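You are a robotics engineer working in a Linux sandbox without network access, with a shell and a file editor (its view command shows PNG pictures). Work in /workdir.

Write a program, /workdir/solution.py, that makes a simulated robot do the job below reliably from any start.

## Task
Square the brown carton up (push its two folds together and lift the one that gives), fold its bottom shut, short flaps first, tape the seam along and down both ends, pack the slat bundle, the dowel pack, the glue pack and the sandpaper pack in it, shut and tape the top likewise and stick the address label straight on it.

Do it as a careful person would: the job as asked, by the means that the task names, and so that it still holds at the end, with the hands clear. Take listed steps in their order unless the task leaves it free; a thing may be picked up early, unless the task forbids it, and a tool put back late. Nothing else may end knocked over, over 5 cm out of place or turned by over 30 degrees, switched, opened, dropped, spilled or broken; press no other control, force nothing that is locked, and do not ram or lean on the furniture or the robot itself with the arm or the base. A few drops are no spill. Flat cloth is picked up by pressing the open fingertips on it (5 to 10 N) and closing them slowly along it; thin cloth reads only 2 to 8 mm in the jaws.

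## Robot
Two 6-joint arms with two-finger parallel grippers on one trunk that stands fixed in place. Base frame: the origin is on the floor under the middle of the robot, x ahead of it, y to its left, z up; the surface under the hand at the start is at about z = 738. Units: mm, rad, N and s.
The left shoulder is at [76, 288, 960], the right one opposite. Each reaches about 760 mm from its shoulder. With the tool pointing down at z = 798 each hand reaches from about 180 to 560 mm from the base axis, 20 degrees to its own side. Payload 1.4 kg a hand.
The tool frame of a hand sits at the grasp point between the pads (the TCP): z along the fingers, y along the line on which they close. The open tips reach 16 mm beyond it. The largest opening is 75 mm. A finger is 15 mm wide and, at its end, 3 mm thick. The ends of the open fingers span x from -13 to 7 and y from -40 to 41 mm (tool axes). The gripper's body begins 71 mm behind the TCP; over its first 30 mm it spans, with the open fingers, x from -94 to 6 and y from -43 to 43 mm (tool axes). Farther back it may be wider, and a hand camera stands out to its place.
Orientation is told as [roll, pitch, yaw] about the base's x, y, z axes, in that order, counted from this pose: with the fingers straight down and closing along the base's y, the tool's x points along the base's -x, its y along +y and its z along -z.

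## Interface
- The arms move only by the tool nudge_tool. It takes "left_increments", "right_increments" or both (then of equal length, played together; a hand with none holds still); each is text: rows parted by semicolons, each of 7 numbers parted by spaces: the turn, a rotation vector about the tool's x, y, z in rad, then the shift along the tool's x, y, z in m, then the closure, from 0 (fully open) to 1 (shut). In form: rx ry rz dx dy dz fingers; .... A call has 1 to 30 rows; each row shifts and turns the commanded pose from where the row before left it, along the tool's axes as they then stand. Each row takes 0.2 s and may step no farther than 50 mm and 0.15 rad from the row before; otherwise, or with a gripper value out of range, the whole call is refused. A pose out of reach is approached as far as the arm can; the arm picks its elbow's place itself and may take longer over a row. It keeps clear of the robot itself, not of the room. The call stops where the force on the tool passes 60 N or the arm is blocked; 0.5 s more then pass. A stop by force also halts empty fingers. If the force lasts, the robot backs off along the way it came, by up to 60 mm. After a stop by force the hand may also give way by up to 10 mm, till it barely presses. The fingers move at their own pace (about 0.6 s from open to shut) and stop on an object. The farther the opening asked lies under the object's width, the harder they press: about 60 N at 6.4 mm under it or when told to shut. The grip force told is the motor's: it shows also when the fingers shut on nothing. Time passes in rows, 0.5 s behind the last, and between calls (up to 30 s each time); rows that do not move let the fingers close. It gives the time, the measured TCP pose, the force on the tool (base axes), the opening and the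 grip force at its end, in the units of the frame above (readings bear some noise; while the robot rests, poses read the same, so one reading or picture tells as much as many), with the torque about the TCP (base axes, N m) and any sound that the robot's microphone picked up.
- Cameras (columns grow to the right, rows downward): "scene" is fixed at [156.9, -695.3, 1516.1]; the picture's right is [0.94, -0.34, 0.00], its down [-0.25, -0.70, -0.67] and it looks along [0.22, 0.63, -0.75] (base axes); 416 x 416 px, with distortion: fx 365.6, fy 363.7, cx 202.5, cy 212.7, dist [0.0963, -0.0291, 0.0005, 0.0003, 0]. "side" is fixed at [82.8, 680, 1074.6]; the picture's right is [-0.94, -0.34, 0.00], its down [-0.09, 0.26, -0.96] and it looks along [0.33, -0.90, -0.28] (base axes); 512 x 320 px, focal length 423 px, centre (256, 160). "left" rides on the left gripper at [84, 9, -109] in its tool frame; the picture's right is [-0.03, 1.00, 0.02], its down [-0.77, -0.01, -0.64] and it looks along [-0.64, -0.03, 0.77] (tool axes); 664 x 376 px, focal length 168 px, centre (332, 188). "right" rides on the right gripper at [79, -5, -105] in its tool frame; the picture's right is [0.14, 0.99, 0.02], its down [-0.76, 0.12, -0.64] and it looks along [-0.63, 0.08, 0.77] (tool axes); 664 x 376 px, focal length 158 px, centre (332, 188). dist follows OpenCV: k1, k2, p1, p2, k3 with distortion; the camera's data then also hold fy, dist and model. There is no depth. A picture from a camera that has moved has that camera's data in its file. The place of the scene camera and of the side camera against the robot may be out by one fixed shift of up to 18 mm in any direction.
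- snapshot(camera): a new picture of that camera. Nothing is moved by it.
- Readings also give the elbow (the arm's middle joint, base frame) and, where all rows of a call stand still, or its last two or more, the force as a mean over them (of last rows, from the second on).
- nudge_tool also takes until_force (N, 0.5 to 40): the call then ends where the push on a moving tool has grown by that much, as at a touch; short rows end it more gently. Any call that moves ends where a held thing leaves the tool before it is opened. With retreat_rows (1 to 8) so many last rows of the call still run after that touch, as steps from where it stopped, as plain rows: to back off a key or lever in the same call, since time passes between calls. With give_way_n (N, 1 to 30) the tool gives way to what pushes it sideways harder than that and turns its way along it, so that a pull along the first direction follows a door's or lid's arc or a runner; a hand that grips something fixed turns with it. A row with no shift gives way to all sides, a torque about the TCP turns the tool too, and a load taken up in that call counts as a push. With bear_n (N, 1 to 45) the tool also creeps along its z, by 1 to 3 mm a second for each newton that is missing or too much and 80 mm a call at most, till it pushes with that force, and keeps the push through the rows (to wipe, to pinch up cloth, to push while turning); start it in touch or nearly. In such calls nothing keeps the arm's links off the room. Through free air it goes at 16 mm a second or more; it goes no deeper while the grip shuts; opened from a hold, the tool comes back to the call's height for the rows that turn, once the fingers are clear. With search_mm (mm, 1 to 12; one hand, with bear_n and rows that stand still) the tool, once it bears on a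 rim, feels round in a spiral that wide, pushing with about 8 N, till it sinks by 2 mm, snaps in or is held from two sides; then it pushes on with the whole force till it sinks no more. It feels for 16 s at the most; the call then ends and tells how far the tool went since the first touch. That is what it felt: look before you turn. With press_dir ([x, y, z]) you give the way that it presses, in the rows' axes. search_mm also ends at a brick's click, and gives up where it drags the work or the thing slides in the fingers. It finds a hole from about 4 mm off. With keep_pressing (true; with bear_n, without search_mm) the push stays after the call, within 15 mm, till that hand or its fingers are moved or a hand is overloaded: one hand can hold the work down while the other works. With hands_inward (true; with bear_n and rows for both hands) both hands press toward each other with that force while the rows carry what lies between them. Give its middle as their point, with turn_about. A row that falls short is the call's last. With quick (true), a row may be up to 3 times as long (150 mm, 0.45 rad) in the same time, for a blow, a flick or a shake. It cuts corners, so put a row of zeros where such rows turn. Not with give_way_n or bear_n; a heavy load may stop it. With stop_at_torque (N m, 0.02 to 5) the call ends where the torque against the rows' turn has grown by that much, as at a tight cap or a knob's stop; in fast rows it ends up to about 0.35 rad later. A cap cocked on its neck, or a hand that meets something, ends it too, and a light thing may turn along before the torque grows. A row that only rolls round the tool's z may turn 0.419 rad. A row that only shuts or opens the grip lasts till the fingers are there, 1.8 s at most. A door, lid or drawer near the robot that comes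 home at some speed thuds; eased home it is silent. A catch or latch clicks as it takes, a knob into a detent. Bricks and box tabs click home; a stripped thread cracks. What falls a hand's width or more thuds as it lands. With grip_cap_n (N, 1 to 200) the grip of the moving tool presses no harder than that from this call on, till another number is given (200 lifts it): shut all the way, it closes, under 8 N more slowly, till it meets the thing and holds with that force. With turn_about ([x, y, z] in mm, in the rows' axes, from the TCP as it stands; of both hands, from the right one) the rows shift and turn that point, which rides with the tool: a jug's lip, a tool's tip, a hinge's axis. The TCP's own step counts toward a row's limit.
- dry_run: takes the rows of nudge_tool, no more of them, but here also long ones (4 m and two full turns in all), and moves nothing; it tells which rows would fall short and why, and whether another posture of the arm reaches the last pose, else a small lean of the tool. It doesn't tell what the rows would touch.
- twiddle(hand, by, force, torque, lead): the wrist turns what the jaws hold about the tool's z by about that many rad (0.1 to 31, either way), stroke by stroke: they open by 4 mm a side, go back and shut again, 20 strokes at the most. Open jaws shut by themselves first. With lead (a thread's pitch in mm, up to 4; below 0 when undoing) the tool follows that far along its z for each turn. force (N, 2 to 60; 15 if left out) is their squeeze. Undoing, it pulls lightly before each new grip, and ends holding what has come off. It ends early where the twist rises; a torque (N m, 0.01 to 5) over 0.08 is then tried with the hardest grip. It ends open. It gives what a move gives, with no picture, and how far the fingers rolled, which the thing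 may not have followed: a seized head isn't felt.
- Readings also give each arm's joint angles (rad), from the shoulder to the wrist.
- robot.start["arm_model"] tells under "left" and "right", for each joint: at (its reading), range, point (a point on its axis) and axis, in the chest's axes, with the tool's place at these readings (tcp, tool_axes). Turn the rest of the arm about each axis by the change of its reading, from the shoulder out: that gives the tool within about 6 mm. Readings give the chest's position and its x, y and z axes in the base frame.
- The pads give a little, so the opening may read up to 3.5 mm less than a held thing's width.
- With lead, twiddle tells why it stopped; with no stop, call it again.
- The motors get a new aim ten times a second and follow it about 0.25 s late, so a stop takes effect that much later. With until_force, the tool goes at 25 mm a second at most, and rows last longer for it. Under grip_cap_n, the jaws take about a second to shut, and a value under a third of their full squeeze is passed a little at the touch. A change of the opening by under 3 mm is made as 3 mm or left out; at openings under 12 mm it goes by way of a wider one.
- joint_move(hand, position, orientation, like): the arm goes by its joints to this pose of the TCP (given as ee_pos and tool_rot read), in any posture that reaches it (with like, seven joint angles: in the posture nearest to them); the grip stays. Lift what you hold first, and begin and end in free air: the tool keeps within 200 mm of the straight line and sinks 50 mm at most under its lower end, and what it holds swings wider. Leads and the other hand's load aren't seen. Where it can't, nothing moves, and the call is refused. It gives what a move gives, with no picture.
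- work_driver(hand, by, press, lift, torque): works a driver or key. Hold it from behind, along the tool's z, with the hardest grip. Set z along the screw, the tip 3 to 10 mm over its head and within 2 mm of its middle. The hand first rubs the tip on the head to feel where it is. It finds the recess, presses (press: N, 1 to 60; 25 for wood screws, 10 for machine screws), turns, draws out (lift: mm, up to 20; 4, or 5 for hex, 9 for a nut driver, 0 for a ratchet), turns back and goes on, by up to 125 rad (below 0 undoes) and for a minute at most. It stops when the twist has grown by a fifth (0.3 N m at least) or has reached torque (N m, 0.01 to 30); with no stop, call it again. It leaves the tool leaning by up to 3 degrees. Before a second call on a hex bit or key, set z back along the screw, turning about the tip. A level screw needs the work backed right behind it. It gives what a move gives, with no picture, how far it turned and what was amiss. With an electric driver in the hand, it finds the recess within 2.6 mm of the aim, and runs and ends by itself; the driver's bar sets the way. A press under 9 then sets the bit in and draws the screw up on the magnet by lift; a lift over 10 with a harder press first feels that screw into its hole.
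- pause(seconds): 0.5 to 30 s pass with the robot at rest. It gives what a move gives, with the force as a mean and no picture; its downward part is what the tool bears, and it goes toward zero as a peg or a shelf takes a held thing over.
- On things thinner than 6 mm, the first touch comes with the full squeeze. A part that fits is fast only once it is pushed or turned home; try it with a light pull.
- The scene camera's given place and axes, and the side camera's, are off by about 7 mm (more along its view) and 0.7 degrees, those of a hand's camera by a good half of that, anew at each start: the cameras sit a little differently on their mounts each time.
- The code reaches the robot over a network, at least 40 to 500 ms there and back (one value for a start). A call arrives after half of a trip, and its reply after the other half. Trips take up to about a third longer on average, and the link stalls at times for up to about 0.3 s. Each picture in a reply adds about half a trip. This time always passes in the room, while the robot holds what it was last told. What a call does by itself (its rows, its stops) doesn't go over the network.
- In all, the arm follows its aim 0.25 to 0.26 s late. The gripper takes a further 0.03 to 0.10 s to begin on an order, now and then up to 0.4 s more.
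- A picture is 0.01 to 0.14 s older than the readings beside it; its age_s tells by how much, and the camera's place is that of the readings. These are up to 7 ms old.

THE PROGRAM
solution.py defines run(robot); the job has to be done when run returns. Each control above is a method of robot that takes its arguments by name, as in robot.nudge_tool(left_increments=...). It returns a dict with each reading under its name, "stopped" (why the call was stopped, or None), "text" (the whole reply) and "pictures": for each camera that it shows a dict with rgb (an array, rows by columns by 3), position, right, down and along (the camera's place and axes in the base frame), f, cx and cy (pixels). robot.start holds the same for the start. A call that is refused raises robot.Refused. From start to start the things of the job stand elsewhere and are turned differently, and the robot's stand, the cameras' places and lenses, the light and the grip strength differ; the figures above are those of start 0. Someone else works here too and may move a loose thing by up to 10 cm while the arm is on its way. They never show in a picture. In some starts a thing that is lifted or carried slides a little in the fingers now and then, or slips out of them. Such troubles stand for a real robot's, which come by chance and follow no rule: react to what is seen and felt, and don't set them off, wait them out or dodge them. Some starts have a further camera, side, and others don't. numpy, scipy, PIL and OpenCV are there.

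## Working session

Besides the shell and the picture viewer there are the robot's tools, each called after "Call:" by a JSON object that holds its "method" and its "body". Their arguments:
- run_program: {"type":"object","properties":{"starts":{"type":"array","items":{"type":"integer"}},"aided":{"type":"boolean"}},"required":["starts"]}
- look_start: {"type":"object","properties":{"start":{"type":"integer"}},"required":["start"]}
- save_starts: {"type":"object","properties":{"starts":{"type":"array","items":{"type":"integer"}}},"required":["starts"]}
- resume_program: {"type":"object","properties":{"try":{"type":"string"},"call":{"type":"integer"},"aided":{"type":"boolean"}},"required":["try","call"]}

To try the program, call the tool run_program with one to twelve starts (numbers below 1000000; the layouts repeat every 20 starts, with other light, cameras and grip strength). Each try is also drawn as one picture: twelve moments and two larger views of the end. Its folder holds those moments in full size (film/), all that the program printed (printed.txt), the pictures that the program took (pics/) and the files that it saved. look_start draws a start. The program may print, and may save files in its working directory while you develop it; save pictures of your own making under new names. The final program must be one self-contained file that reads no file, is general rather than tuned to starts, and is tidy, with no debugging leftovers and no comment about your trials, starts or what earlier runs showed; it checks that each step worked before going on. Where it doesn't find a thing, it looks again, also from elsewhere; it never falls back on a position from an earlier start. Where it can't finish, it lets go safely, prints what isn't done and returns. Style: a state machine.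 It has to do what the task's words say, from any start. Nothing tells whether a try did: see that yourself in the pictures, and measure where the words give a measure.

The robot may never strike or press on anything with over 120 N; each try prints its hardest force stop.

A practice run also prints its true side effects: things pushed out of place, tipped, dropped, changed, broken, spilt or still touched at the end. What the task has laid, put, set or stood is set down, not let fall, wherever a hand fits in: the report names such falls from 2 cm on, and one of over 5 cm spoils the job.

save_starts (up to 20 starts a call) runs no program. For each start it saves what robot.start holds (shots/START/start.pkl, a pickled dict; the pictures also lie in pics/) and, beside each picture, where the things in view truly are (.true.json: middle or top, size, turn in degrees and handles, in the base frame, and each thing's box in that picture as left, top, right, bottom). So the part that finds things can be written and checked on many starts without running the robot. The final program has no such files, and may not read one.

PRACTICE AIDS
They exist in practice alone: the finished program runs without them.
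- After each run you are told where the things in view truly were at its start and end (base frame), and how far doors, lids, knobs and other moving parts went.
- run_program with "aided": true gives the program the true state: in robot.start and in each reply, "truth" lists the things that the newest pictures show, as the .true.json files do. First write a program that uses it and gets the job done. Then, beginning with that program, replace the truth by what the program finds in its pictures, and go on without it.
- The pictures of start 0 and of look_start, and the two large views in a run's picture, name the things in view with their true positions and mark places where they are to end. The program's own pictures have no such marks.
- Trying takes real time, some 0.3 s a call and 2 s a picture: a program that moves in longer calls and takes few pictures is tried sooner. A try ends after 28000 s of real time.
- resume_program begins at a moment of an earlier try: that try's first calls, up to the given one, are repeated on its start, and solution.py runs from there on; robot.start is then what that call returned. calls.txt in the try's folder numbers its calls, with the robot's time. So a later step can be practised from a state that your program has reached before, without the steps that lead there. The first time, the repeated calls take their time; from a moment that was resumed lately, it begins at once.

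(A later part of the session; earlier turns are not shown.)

View /workdir/pics/z.png

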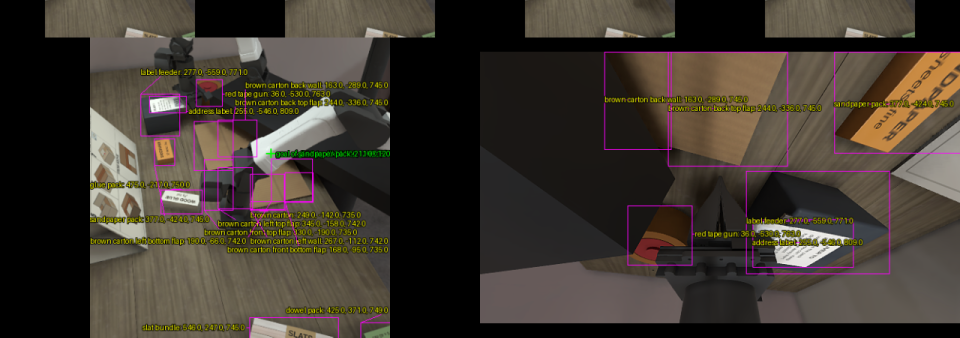

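```bash
cd /workdir; ls dev; ls runs | tail -30
```

```text
a.sh
arms.py
bench.py
bench_059.bak
body.py
c.sh
c1.py
c2.py
c3.py
c4.py
cal.pkl
carton.py
cb.py
cd.py
cmd.py
dbg.py
design.py
ed.py
f1.py
f2.py
fake.py
final.sh
find.py
fk.sh
found.pkl
gauge.pkl
gun.py
hook.py
job.py
job_059.bak
kin.py
lay.pkl
lay.py
lk.py
m.sh
m1.py
m2.py
mk.sh
mkx.sh
o.sh
old
pf.py
plan.py
r.sh
rb.py
sheet.py
sight.py
sight_060.bak
sq.py
sv.py
t2.py
t3.py
things.py
top.py
tp.py
tq.py
ve.py
viz.py
x1.py
x_flip1.py
x_flip2.py
x_pad.py
xlib.py
057_start22
057_start4
058_start10
058_start6
059_start26
059_start28
059_start31
060_start40
060_start41
060_start42
060_start43
060_start45
060_start46
060_start47
060_start51
061_start46
062_start46
063_start46
064_start42
064_start43
064_start44
064_start45
064_start47
064_start48
064_start49
064_start50
064_start52
064_start54
064_start56
064_start59
```

```bash
cd /workdir/dev; wc -l kin.py body.py sight.py find.py things.py carton.py arms.py plan.py bench.py job.py hook.py; cat mk.sh final.sh a.sh o.sh fk.sh
```

```text
   163 kin.py
   111 body.py
   176 sight.py
   148 find.py
    90 things.py
    86 carton.py
   131 arms.py
    72 plan.py
   398 bench.py
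   810 job.py
   148 hook.py
  2333 total
#!/bin/bash
# mk.sh ["python settings"]  -> development build
cd /workdir/dev; cat kin.py body.py sight.py find.py things.py carton.py arms.py plan.py bench.py job.py hook.py > ../solution.py; [ -f extra.py ] && cat extra.py >> ../solution.py; echo "$1" >> ../solution.py; python3 -m py_compile ../solution.py
#!/bin/bash
# final.sh -> clean solution.py
cd /workdir/dev; cat kin.py body.py sight.py find.py things.py carton.py arms.py plan.py bench.py job.py | grep -v -E '^\s*(LOG|PEEK|TROUBLE|NOTE\.append)\(' > ../solution.py; python3 -m py_compile ../solution.py; grep -n -E 'LOG|PEEK|NOTE|TRUE_|TROUBLE' ../solution.py; wc -l ../solution.py
#!/bin/bash
# a.sh RUN: anomalies only
for d in /workdir/runs/$1*; do echo "## $(basename $d) $(grep '^==' $d/out.txt | awk '{c[$2]++; l=$2" "$4" t"$6} END{print l, "sq"c["square"],"su"c["stand_up"],"fs"c["fold_short"],"fl"c["fold_long"],"tp"c["tape"],"tr"c["turn_round"],"to"c["tip_over"]}') $(tail -1 $d/out.txt | cut -c1-60)"; grep -e TROUBLE -e '!!' -e BARE -e CRASH -e thud -e Error $d/out.txt | sed -e 's/^ *//' -e 's|-0\b|0|g' -e 's/TROUBLE/T/' | cut -c1-150 | head -${2:-8}; done
#!/bin/bash
# o.sh RUN [FROMCALL]: compact log of all starts of a run
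for d in /workdir/runs/$1*; do echo "## $(basename $d)"; awk -v f=${2:-0} '{ if ($1=="==") c=$4; if (c>=f) print }' $d/out.txt | sed -e 's/ cam\[[^]]*\]//g' -e 's/ t [0-9]* cpu.*//' -e 's/^ *//' -e 's/ call / /' | grep -v '^== clear_space' | grep -v -e 'plan move the.*[ek] [0-9]' -e 'see .* True .* d[0-9] ' -e ' glance C' | sed -e 's|-0\b|0|g' | cut -c1-170; done
#!/bin/bash
cd /workdir/dev; python3 fake.py $* | grep -v 'lim 0 DONE'; cat /tmp/fake/*/out.txt | grep ' plan ' | sed -E 's/.*plan //; s/ [lr] az.*//' | awk '{v=$NF; $NF=""; n[$0]++; if(!($0 in m)||v<m[$0])m[$0]=v} END{for(k in n)printf "%s%d/%d; ", k,n[k],m[k]}'
```

```bash
cd /workdir/dev; sed -n 1,420p job.py
```

```text
# ---------------------------------------------------------------- the job
SHORT, LONG = (0, 2), (1, 3)
END = {"right": 0, "left": 2}           # the carton's side that each hand works on
BROAD = {"right": 3, "left": 1}
FLAP_GRIPS = [pinches(reach - 20, FLAP - 14) for reach in REACH_OF_WALL[::-1]] * 2
BACKING = [(0, -14, gap, 0) for gap in (22, 0, 0, 0, 0, 30)]
TAPING_GRIP = frame((-50, -17.5, -3), turn(EY, rad(-10)) @ turn(EZ, math.pi) @ DOWN)
GUN_GRIPS = np.array([frame((x, -17.5, -3), turn(EX, rad(roll)) @ turn(EY, rad(-pitch)) @ DOWN)
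                      for x, pitch in ((-85, -15), (-68, 0), (-58, 15), (-50, 30), (-50, 42)) for roll in (0, -18, 18)])
ROLLER = placed(140.5, -49.5, 0, rad(45))
# The roller's way, from the middle of the carton's top: along the seam, up, the gun's tilt, and its push along and up.
UP_THE_WALL = [(165, -65, 45, 0, 0), (140, -65, 45, 0, 0), (137, -65, 45, -5, 0), (137, -32, 45, -5, 0), (137, -4, 45, -5, 0),
               (143, 8, 45, 0, 0), (140, 36, 45, 0, 0)]
ALONG_THE_TOP = [(106, 36, 40, 0, 0), (106, 11, 40, 0, 0), (106, 13, 40, 0, -4), (68, 13, 40, 0, -4), (25, 13, 40, 0, -4),
                 (-18, 13, 40, 0, -4), (-12, 50, 40, 0, 0)]
# The pads' way as the carton is turned over: out from its end, ahead of its middle and above the table.
TIPPING = [(30, -64, 146), (0, -64, 146), (0, -50, 234), (0, -46, 202), (0, -6, 170), (0, -2, 150), (30, -2, 150)]
LABEL_GRIPS = np.array([placed(-47, -aside * math.sin(slant), 0, slant) @ about(1, rad(dip)) @ frame((0, 0, 0), aim(EX, flip * EY)) @ placed(3, 0, -9)
                        for slant in np.radians(range(-90, 91, 15)) for aside in (10, 26) for dip in (18, 25, 32) for flip in (1, -1)])
LABEL_SPOTS = np.array([placed(0, aside, 0, yaw) for aside in (42, -42) for yaw in (0, math.pi)])
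HANGING_LABEL = vec(*[(x, y, z) for x, z in ((-5, -35), (10, -80)) for y in (-28, 0, 28)])
LAYING = placed(vec(66, 62, 45, 25, 10, 0), 0, vec(130, 100, 80, 58, 36, 12))
DABS = [(25, 0), (-10, 0), (-42, -22), (-42, 22), (0, 24), (42, 22), (42, -22), (0, -24)]
MOST_SETBACKS, MOST_VISITS = 6, {"stand_up": 50, "recover": 50}


def stroke(angle, deepest, distance, force):
    """Steps that push a flap over and let it back: its angle, the fingertips' distance from its hinge and its face, and their push."""
    first, last = math.degrees(angle), 0.53 * deepest
    return [(first, 58, 22, 0), (first, 58, 0, 0), (first + 12, 60, 0, 0.6 * force), (deepest, distance, 0, force),
            (last, 54, 0, 0), (last, 54, 30, 0)]


def lower_pad(turns):
    return TIP - np.sign(turns[..., 2, 1, None]) * EY * WIDEST / 2


def top_of(carton):
    return carton.pose() @ placed(0, 0, TOP)


def gun_poses(carton, rows, grip=TAPING_GRIP):
    along, up, tilt = np.transpose(rows)[:3]
    return top_of(carton)[..., None, :, :] @ placed(along, 0, up) @ about(0, SQUARE) @ about(2, -np.radians(tilt)) @ inverse(ROLLER) @ grip


def taping_options(carton):
    """The right hand's way with the gun, and how the open left one may hold both flaps down meanwhile."""
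    rows = UP_THE_WALL[::3] + ALONG_THE_TOP[2::3]
    holds = np.array([placed(along, 0, 4, rad(heading)) @ about(1, rad(-tilt)) @ about(2, math.pi * flip) @ frame(-DOWN @ TIP, DOWN)
                      for along in (-72, -84, -96) for heading in (0, -15, 15, 30) for tilt in (0, 12, 24, 36) for flip in (0, 1)])
    balls = np.column_stack([apply(inverse(TAPING_GRIP), GUN_BALLS[:, :3]), GUN_BALLS[:, 3] - 6])
    return {"right": Options(gun_poses(carton, rows)[None], 22, balls),
            "left": Options(np.repeat((top_of(carton) @ holds)[:, None], len(rows), 1), WIDEST, liking=20 * np.abs(holds[:, 1, 1]) + holds[:, 0, 3] / 4)}


def squaring_poses(place):
    """The hands beside the folds of the flat carton, and the right one pushing it over."""
    lean = lambda tilt: place[..., :3, :3] @ aim((math.sin(rad(tilt)), 0, -math.cos(rad(tilt))), -EY)
    at = lambda x, z, tilt: frame((place @ (x, 0, z, 1))[..., :3] - lean(tilt) @ TIP, lean(tilt))
    return {"left": np.stack([at(-228, 45, 50), at(-228, 0, 50), at(-207, 0, 50)], -3),
            "right": np.stack([at(228, 45, -50), at(228, 0, -50), at(-25, 165, -50)], -3)}


class Job(Bench):
    """The states of the job. Each one looks at how things stand, does one step if that is needed, and names the next state."""

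    def __init__(self, robot):
        super().__init__(robot)
        self.views, self.places, self.gun_home = [], {}, None
        self.strips, self.label_way, self.label_laid = 0, None, False
        self.visits, self.setbacks, self.interrupted = Counter(), Counter(), None

    def end_in_work(self):
        return "top" if self.carton.other_flaps else "bottom"

    # ------------------------------------------------------------ getting ready
    def survey(self):
        arms = self.arms
        unknown = [(np.eye(4), vec(2000, 2000, 825)), (placed(1550, 0, 0), vec(1000, 2000, 1020))]
        for hand in sorted(HANDS, key=lambda h: -SIDE[h] * arms.tip(h)[1]):
            arms.travel(hand, tool_pose(hand, HOME), unknown)
            arms.grip(hand, 0)
        swing = -0.01 * len(self.views) * np.eye(6)[0]
        for q in SURVEY:
            paths = {h: arms.route(h, tool_pose(h, q + swing), unknown + [(placed(0, -1000 * SIDE[h], 0), vec(2000, 1000, 3000))], True) for h in HANDS}
            arms.move({h: path or arms.aimed[h] for h, path in paths.items()}, step=45)
            self.views += [arms.look(h) for h in HANDS]
        self.take_stock(self.views)
        self.views = []
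        return self.choose_places

    def choose_places(self):
        grid = lambda xs, ys, yaws: placed(*np.transpose(list(itertools.product(xs, ys, [self.floor], np.radians(yaws)))))
        packs = [self.things[name] for name in PACKS]
        fixed = self.around(*packs)
        borne = lambda places, x, y: np.all([self.on_table((places @ (a, b, 0, 1))[:, :3]) for a in (-x, x) for b in (-y, y)], 0)

        def clear(places, x, y):
            rim = np.array([(a, b, 20, 1) for a in np.linspace(-x, x, 9) for b in np.linspace(-y, y, 5)])
            return np.min([gap_to_box((places @ rim.T).swapaxes(1, 2), *box).min(1) for box in fixed[1:]], 0)

        places = grid(range(320, 441, 20), range(-60, 141, 20), range(-100, -79, 5))
        score = np.min([rate(h, Options(poses), [fixed] * 3) for h, poses in squaring_poses(places).items()]
                       + [clear(places, 205, 136), 100 * borne(places, 240, 45)], 0)
        score -= [apart(T, placed(380, 0, self.floor, -SQUARE)) / 30 + apart(T, self.carton.place()) / 100 for T in places]
        self.places["flat"] = places[score.argmax()]
        places = grid(range(340, 441, 10), range(-80, 101, 10), range(-80, -54, 5))
        score = np.minimum(clear(places, 124, 89) / 3, AMPLE) + 100 * borne(places, 110, 75)
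        self.places["work"] = places[np.argmax(score - [apart(T, placed(380, -10, self.floor, rad(-65))) / 8 for T in places])]
        return self.clear_space

    def work_zones(self):
        """Where nothing may lie while the carton is worked on."""
        zones = [(self.places["work"] @ about(2, yaw), vec(180, 125, 0)) for yaw in (0, SQUARE)]
        if self.carton.pitch and not self.carton.other_flaps:
            zones += [(self.places["flat"], vec(325, 80, 0))] + [(blend(self.carton.place(), self.places["flat"], s), vec(210 + 15 * s, 140 + 15 * s, 0))
                                                                   for s in (0.3, 0.65, 1)]
        return zones

    def is_handy(self, pack, poses, rating=10):
        """Whether a hand can take the pack from straight above at these poses."""
        grips = pack_grips(pack)[0][:2]
        options = Options(shifted(poses[:, None, None] @ grips[:, None], vec(0, 55)[:, None] * EZ).reshape(-1, 2, 4, 4), self.jaws_for(pack))
        return np.max([rate(h, options, [self.around(pack)] * 2).reshape(-1, 2) for h in HANDS], (0, 2)) > rating

    def shift_pack(self, pack):
        """Takes a pack to a handy place out of the way, or rakes it nearer; tells whether either could be done."""
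        zones, (grips, liking) = self.work_zones(), pack_grips(pack)
        goals = placed(*np.transpose(list(itertools.product(range(200, 600, 25), range(-600, 601, 25), [pack.pose[2, 3]],
                                                            np.radians(range(0, 180, 30))))))
        goals = goals[self.is_free(pack, goals, [(T, half + 8) for T, half in zones], 20) & (goals[:, 1, 3] * pack.pose[1, 3] > -20000)]
        handy, roomy = self.is_handy(pack, goals, 22), self.is_free(pack, goals, [(T, half + 25) for T, half in zones], 32)
        cost = (np.linalg.norm(goals[:, :2, 3] - pack.pose[:2, 3], axis=1) + np.hypot(goals[:, 0, 3] - 330, np.abs(goals[:, 1, 3]) - 420) / 2
                + 400 * ~handy + 200 * ~roomy)
        order = np.argsort(cost)
        order = order[handy[order] | ~self.is_free(pack, pack.pose, zones, -30)]
        order = np.r_[order[:30], order[30::1 + len(order) // 70]]
        goals, cost = np.vstack([goals[order], goals[order] @ about(2, math.pi)]), np.tile(cost[order], 2)
        if len(goals):
            options, scenes = self.carry_options(pack, grips, liking - cost[:, None] / 40, goals, 55), [self.scene(pack)] * 4
            hand = self.handiest(options, scenes)
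            if rate(hand, options[hand], scenes).max() >= ENOUGH:
                goal, grip = divmod(self.plan({hand: options[hand]}, scenes, f"move the {pack.name}")[hand], len(grips))
                self.pick(pack, hand, grips[grip], 55)
                self.go({hand: shifted(goals[goal] @ grips[grip], 55 * EZ)})
                self.put_down(hand, goals[goal])
                self.check_on(pack, hand)
                return True
        hand = "left" if pack.pose[1, 3] > 0 else "right"
        inward = (vec(60, 300 * SIDE[hand], 0) - pack.pose[:3, 3]) * (1, 1, 0)
        steps = [turn(EZ, rad(angle)) @ unit(inward) * length for angle in range(-60, 61, 15) for length in range(40, 201, 20)]
        kept_free = zones if self.is_free(pack, pack.pose, zones, -30) else ()
        steps = [s for s in steps if self.is_free(pack, shifted(pack.pose, np.linspace(s / 2, 1.1 * s, 5)), kept_free, 12).all()]
        if np.linalg.norm(inward) < 480 or not steps:
            return False
        goal = shifted(pack.pose, min(steps, key=lambda s: abs(np.linalg.norm(inward - s) - 440)))

        def check():
            self.check_on(pack, hand)
            return pack.pose

        axis = np.abs(inward @ pack.pose[:3, :2]).argmax()
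        out = -np.sign(inward @ pack.pose[:3, axis]) * np.eye(3)[axis]
        self.shove(pack.pose, goal, {hand: (pack.half * out + (pack.half[2] - 16) * EZ, out)}, 0.45, 0.0, lambda T: self.scene(pack), check)
        pack.pose = goal
        self.examine(pack)
        return True

    def clear_space(self):
        zones = self.work_zones()
        packs = [self.things[name] for name in PACKS if self.things[name] not in self.packed]
        in_the_way = [pack for pack in packs if not self.is_free(pack, pack.pose, zones, -30)]
        flat = abs(self.carton.shear) > rad(75)
        laid_out = not flat or apart(self.carton.place(), self.places["flat"]) < 28
        for pack in in_the_way + [pack for pack in packs if laid_out and not self.is_handy(pack, pack.pose[None])]:
            if self.shift_pack(pack):
                return self.clear_space
        return self.square if laid_out else self.lay_out

    def lay_out(self):
        self.slide_carton(self.places["flat"])
        return self.clear_space

    # ------------------------------------------------------------ squaring and standing up
    def square(self):
        if abs(self.carton.shear) < rad(25):
            return self.stand_up
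        if self.carton.shear > rad(62):
            self.open_folds()
        self.push_over()
        self.inspect()
        return self.square

    def open_folds(self):
        """Pushes the two folds together, lifts the right one and raises its wall to past upright."""
        arms = self.arms
        poses = squaring_poses(self.carton.place())
        for hand in HANDS:
            arms.grip(hand, 0)
        self.go({h: poses[h][0] for h in HANDS})
        self.glance()
        place = self.carton.place()
        turns = {h: T[0, :3, :3] for h, T in squaring_poses(place).items()}
        beside = lambda h, out, up: self.touching(h, turns[h], apply(place, (-SIDE[h] * out, 0, up)))
        table = self.feel_table(lambda h, up: beside(h, 226, up))
        wanted = np.clip(table["right"], -2, 3) + (6, 8, 4.5)[int(self.setbacks["square"]) % 3]
        height = wanted + 2
        for _ in range(3):
            arms.move({"left": [beside("left", out, table["left"] - 2) for out in (220, 214, 197)],
                       "right": [beside("right", out, height + up) for out, up in ((224, 14), (214, 0), (197, 0))]}, step=5)
            too_high = arms.tip("right")[2] - self.floor - wanted
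            if -1.8 < too_high < 2.5:
                break
            height -= too_high
        left, right = (arms.tip(h) for h in HANDS)
        span = lambda: np.linalg.norm(arms.tip("right") - arms.tip("left"))
        flat_span, pivot = span(), right - 172 * place[:3, 0] - left

        def let_down(why):
            arms.move({"right": [beside("right", 205, 20), beside("right", 245, 10)]}, step=10)
            raise Trouble(why)

        def raise_to(angle, force):
            hinge = pivot + left + place[:3, 0] * ((arms.tip("left") - left) @ place[:3, 0])
            tip = hinge + 172 * place[:3, :3] @ (math.cos(rad(angle)), 0, math.sin(rad(angle)))
            arms.move({"right": self.touching("right", turns["right"], tip, force * unit(left - tip))}, step=7)
            if np.linalg.norm(arms.tip("left") - left) > 48 or arms.tip("left")[2] > left[2] + 6:
                let_down("the left fingers have slipped off the fold")
            if force >= 10 and arms.force("right") @ place[:3, 0] < 4:
                let_down("the right fingers have slipped off the fold")

        for angle, force in ((0, 5), (8, 7), (8, 12), (9, 16), (10, 20), (11, 24), (12, 28)):
            raise_to(angle, force)
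            if span() < flat_span - 6.5:
                break
        for angle, force in ((22, 10), (35, 6), (50, 4)):
            raise_to(angle, force)
        if span() > flat_span - 20:
            let_down("the fold hasn't given")
        self.carton = self.carton.moved(place @ placed(-87 + 56, 0, 0))._replace(shear=rad(40))
        for angle in (65, 80, 95, 110):
            raise_to(angle, 3)
        arms.wait(2)
        for angle in (95, 80, 65, 55):
            raise_to(angle, 0)
        self.carton = self.carton.moved(place @ placed(-87 + 55, 0, 0))._replace(shear=rad(39))
        arms.move({h: drawn_back(arms.aimed[h], 40) for h in HANDS})
        self.inspect()
        if self.carton.shear > rad(62):
            raise Trouble("the carton hasn't opened")

    def push_over(self):
        """Takes the lying carton's upper fold between open fingers, and holds it far past square so that it springs back to square."""
        arms = self.arms
        foot_of = lambda carton: carton.place() @ placed(122 - 87 * math.sin(carton.shear), 0, 3)
        tilted = lambda tilt: foot[:3, :3] @ aim((math.sin(rad(tilt)), 0, -math.cos(rad(tilt))), -EY)

        def straddling(angle, force=0.0, out=0.0):
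            fold = apply(foot @ about(1, -rad(angle)), (172, 0, -3))
            between_tips = foot[:3, :3] @ (out - 20 - 29 / math.tan(rad(max(angle, 55))), 0, out / 7 - 15)
            return self.touching("right", tilted(-35), fold + between_tips, -force * EZ)

        stopping = lambda out, up: self.touching("left", tilted(48), apply(foot, (-248 - out, 0, up)))
        foot, first = foot_of(self.carton), 90 - math.degrees(self.carton.shear)
        arms.grip("left", 0)
        arms.grip("right", 50)
        self.go({"right": drawn_back(straddling(first, out=22), 60), "left": stopping(20, 45)})
        self.glance()
        foot = foot_of(self.carton)
        arms.move({"left": [stopping(15, 4), stopping(0, -1)]}, step=15)
        arms.move({"right": [drawn_back(straddling(first, out=22), back) for back in (60, 0)]
                   + [straddling(angle) for angle in np.linspace(first, 116, 10)] + [straddling(116, 7)]}, step=15)
        arms.move({"left": [stopping(40, 15), stopping(130, 55)]}, step=20)
        arms.move({"right": [straddling(angle, 7) for angle in np.linspace(116, 137, 5)]})
        arms.wait(7)
        arms.move({"right": [straddling(angle) for angle in np.linspace(135, 80, 12)] + [drawn_back(straddling(80), 60)]})
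        self.carton = self.carton.moved(foot @ placed(-107, 0, 0))._replace(shear=rad(10))

    def stand_up(self):
        """Takes the carton by a long flap and stands it at its place, with the end in work up."""
        goal = self.places["work"]
        if not self.carton.pitch and apart(self.carton.place(), goal) < 30:
            return self.pack if self.end_in_work() == "top" else self.fold_short
        for share in (1.0, 0.7, 0.4):
            place = blend(self.carton.place() @ placed(0, -50 * self.carton.pitch, 0), goal, share)
            tries = []
            for side in LONG[:1] if self.carton.pitch else LONG:
                stages, flaps = self.carton_way(side, place, 6)
                options = Options(self.pinch_way(flaps, FLAP_GRIPS[side][:, None]), 4, liking=-np.abs(FLAP_GRIPS[side][:, 1, 3]) / (10 if self.carton.pitch else 30))
                scenes = [self.around() + stage.boxes([side]) for stage in stages[:1] + stages + stages[-1:]]
                tries += [(rate(h, options, scenes).max(), h, side, options, scenes) for h in HANDS]
            score, hand, side, options, scenes = max(tries, key=lambda t: t[0])
            if score >= 15:
                break
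        grip = FLAP_GRIPS[side][self.plan({hand: options}, scenes, "move the carton")[hand]]
        way = lambda: self.pinch_way(self.carton_way(side, place, 16)[1], grip)
        path = self.pinch(hand, way, WIDEST if self.carton.pitch else 40)
        self.arms.move({hand: path[2:-1]}, step=14)
        self.carton = self.carton.moved(place)._replace(pitch=0.0)
        self.release(hand)
        self.inspect()
        return self.stand_up

    def carton_way(self, side, place, count):
        """The carton on its way to stand at a place, and the poses of the flap that it is taken by."""
        carton, stages, flaps = self.carton, [], []
        for s in np.linspace(0, 1, count):
            stages.append(carton.moved(blend(carton.place(), place, s))._replace(pitch=carton.pitch * (1 - s)))
            bend, lift = (-rad(28) * (1 - s) ** 0.7, 5 * math.sin(math.pi * s)) if carton.pitch else (0, 0)
            flaps.append(shifted(stages[-1].hinge(side, carton.angle(side) + bend), lift * EZ))
        edge = (0, 0, FLAP - 10)
        at_rest = shifted(flaps[0], apply(carton.hinge(side, carton.angle(side)), edge) - apply(flaps[0], edge))
        return stages[:1] + stages, np.array([at_rest] + flaps)

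    @staticmethod
    def pinch_way(flaps, grips):
        """The hand's poses while it holds a flap, with its approach before them and its retreat after."""
        poses = flaps @ grips
        return np.concatenate([drawn_back(poses[..., :1, :, :]), poses, drawn_back(poses[..., -1:, :, :])], -3)

    def pinch(self, hand, way, opening):
        """Takes hold of a flap at the start of a way, which is worked out anew after a last look."""
        self.arms.grip(hand, opening)
        self.go({hand: way()[0]})
        self.glance()
        path = way()
        self.arms.move({hand: path[:2]}, step=12)
        self.arms.grip(hand, 0)
        if not 1.2 < self.arms.width(hand) < 9:
            raise Trouble("the flap isn't between the fingers")
        return path

    def release(self, hand):
        self.arms.grip(hand, 30)
        self.arms.move({hand: drawn_back(self.arms.aimed[hand])})

    # ------------------------------------------------------------ folding
    def fold_short(self):
        """Over-folds the short flaps as far as there is room in the carton, so that they stay down."""
        carton = self.carton
        least = math.degrees(min(carton.flap0, carton.flap2))
        if least > (48 if self.packed else 78) or max(carton.flap1, carton.flap3) > rad(20):
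            return self.fold_long
        if least > 48:
            self.overfold(152 - 5 * int(self.setbacks["fold_short"]))
        else:
            self.fold_one(END, 102)
        self.inspect()
        return self.stand_up

    def fold_long(self):
        if min(self.carton.flap1, self.carton.flap3) > rad(42):
            return self.ready_gun
        self.fold_one(BROAD, 92)
        self.inspect()
        return self.fold_long if apart(self.carton.place(), self.places["work"]) < 45 else self.stand_up

    def fold_one(self, sides, deepest):
        """Breaks the crease of one of two opposite flaps. Once both are broken, pushes the higher one down."""
        stiff = sorted(side for side in sides.values() if self.carton.angle(side) < rad(14))
        if stiff:
            self.crease(stiff)
        else:
            self.push_flap(sides, min(HANDS, key=lambda h: self.carton.angle(sides[h])), deepest)

    def flap_point(self, side, step):
        return apply(self.carton.hinge(side, rad(step[0])), (5 + step[2], 0, step[1]))

    def approach_flaps(self, sides, strokes):
        """Takes the fingertips to the start of a stroke each, on opposite sides. Gives a hand's poses from one step to another."""
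        stages = [self.carton] * len(BACKING)
        for h, side in sides.items():
            stages = [stage.folded([side], max(rad(step[0]), stage.angle(side))) for stage, step in zip(stages, strokes[h])]
        turns = self.plan_touch({h: [self.flap_point(sides[h], step) for step in strokes[h]] for h in HANDS},
                                [self.around() + stage.boxes() for stage in stages], "fold the flaps")

        def poses(h, first, last, count):
            return [self.touching(h, turns[h], self.flap_point(sides[h], step), -step[3] * self.carton.hinge(sides[h], rad(step[0]))[:3, 0])
                    for step in np.linspace(first, last, count + 1)[1:]]

        self.go({h: poses(h, strokes[h][0], strokes[h][0], 1)[0] for h in HANDS})
        self.glance()
        return poses

    def push_flap(self, sides, hand, deepest):
        """Pushes a flap down, square to its face and as hard as it takes, while the other hand backs the carton."""
        arms, backer = self.arms, OTHER[hand]
        strokes = {hand: stroke(self.carton.angle(sides[hand]), deepest, 60, 0), backer: BACKING}
        poses = self.approach_flaps(sides, strokes)
        arms.move({h: poses(h, *strokes[h][:2], 3) for h in HANDS}, step=12)
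        hinge, steps = self.carton.hinge(sides[hand]), {h: strokes[h][1] for h in HANDS}
        angle, force, slid = steps[hand][0], 2.0, np.zeros(3)
        for _ in range(9):
            goal = min(angle + 17, deepest)
            before, steps = steps, {hand: (goal, 62, 0, force), backer: (*BACKING[1][:3], 0.5 + 0.8 * force * max(math.cos(rad(goal)), 0))}
            arms.move({h: shifted(np.array(poses(h, before[h], steps[h], 3)), slid * (h == hand)) for h in HANDS}, step=12)
            slid = hinge[:3, 0] * np.clip((arms.tip(backer) - self.flap_point(sides[backer], BACKING[1])) @ hinge[:3, 0], -25, 0)
            out, _, up = apply(inverse(hinge), arms.tip(hand) - slid)
            angle = math.degrees(math.atan2(-out, up)) + 4
            LOG("     push %.0f F%.1f -> %.0f r%.0f slid %.0f" % (goal, force, angle, math.hypot(out, up), np.linalg.norm(slid)))
            force = np.clip(force + 0.8 + (goal - angle) / 7, 1, 12)
            if angle > deepest - 6:
                break
        arms.wait(5)
        arms.move({h: poses(h, steps[h], strokes[h][4], 9) + poses(h, *strokes[h][4:], 2) for h in HANDS}, step=12)
        self.carton = self.carton.folded([sides[hand]], rad(strokes[hand][-1][0]))

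    def overfold(self, deepest):
        """Pushes both short flaps far into the carton at once."""
        strokes = {h: stroke(self.carton.angle(END[h]), deepest, 44, 5) for h in HANDS}
        poses = self.approach_flaps(END, strokes)
        for legs, seconds in (((0, 1, 2), 6), ((3, 4), 0.5)):
            self.arms.move({h: [T for k in legs for T in poses(h, *strokes[h][k:k + 2], (3, 3, 13, 9, 2)[k])] for h in HANDS}, step=12)
            self.arms.wait(seconds)
        self.carton = self.carton.folded(SHORT, rad(0.6 * deepest))

    def crease(self, sides):
```

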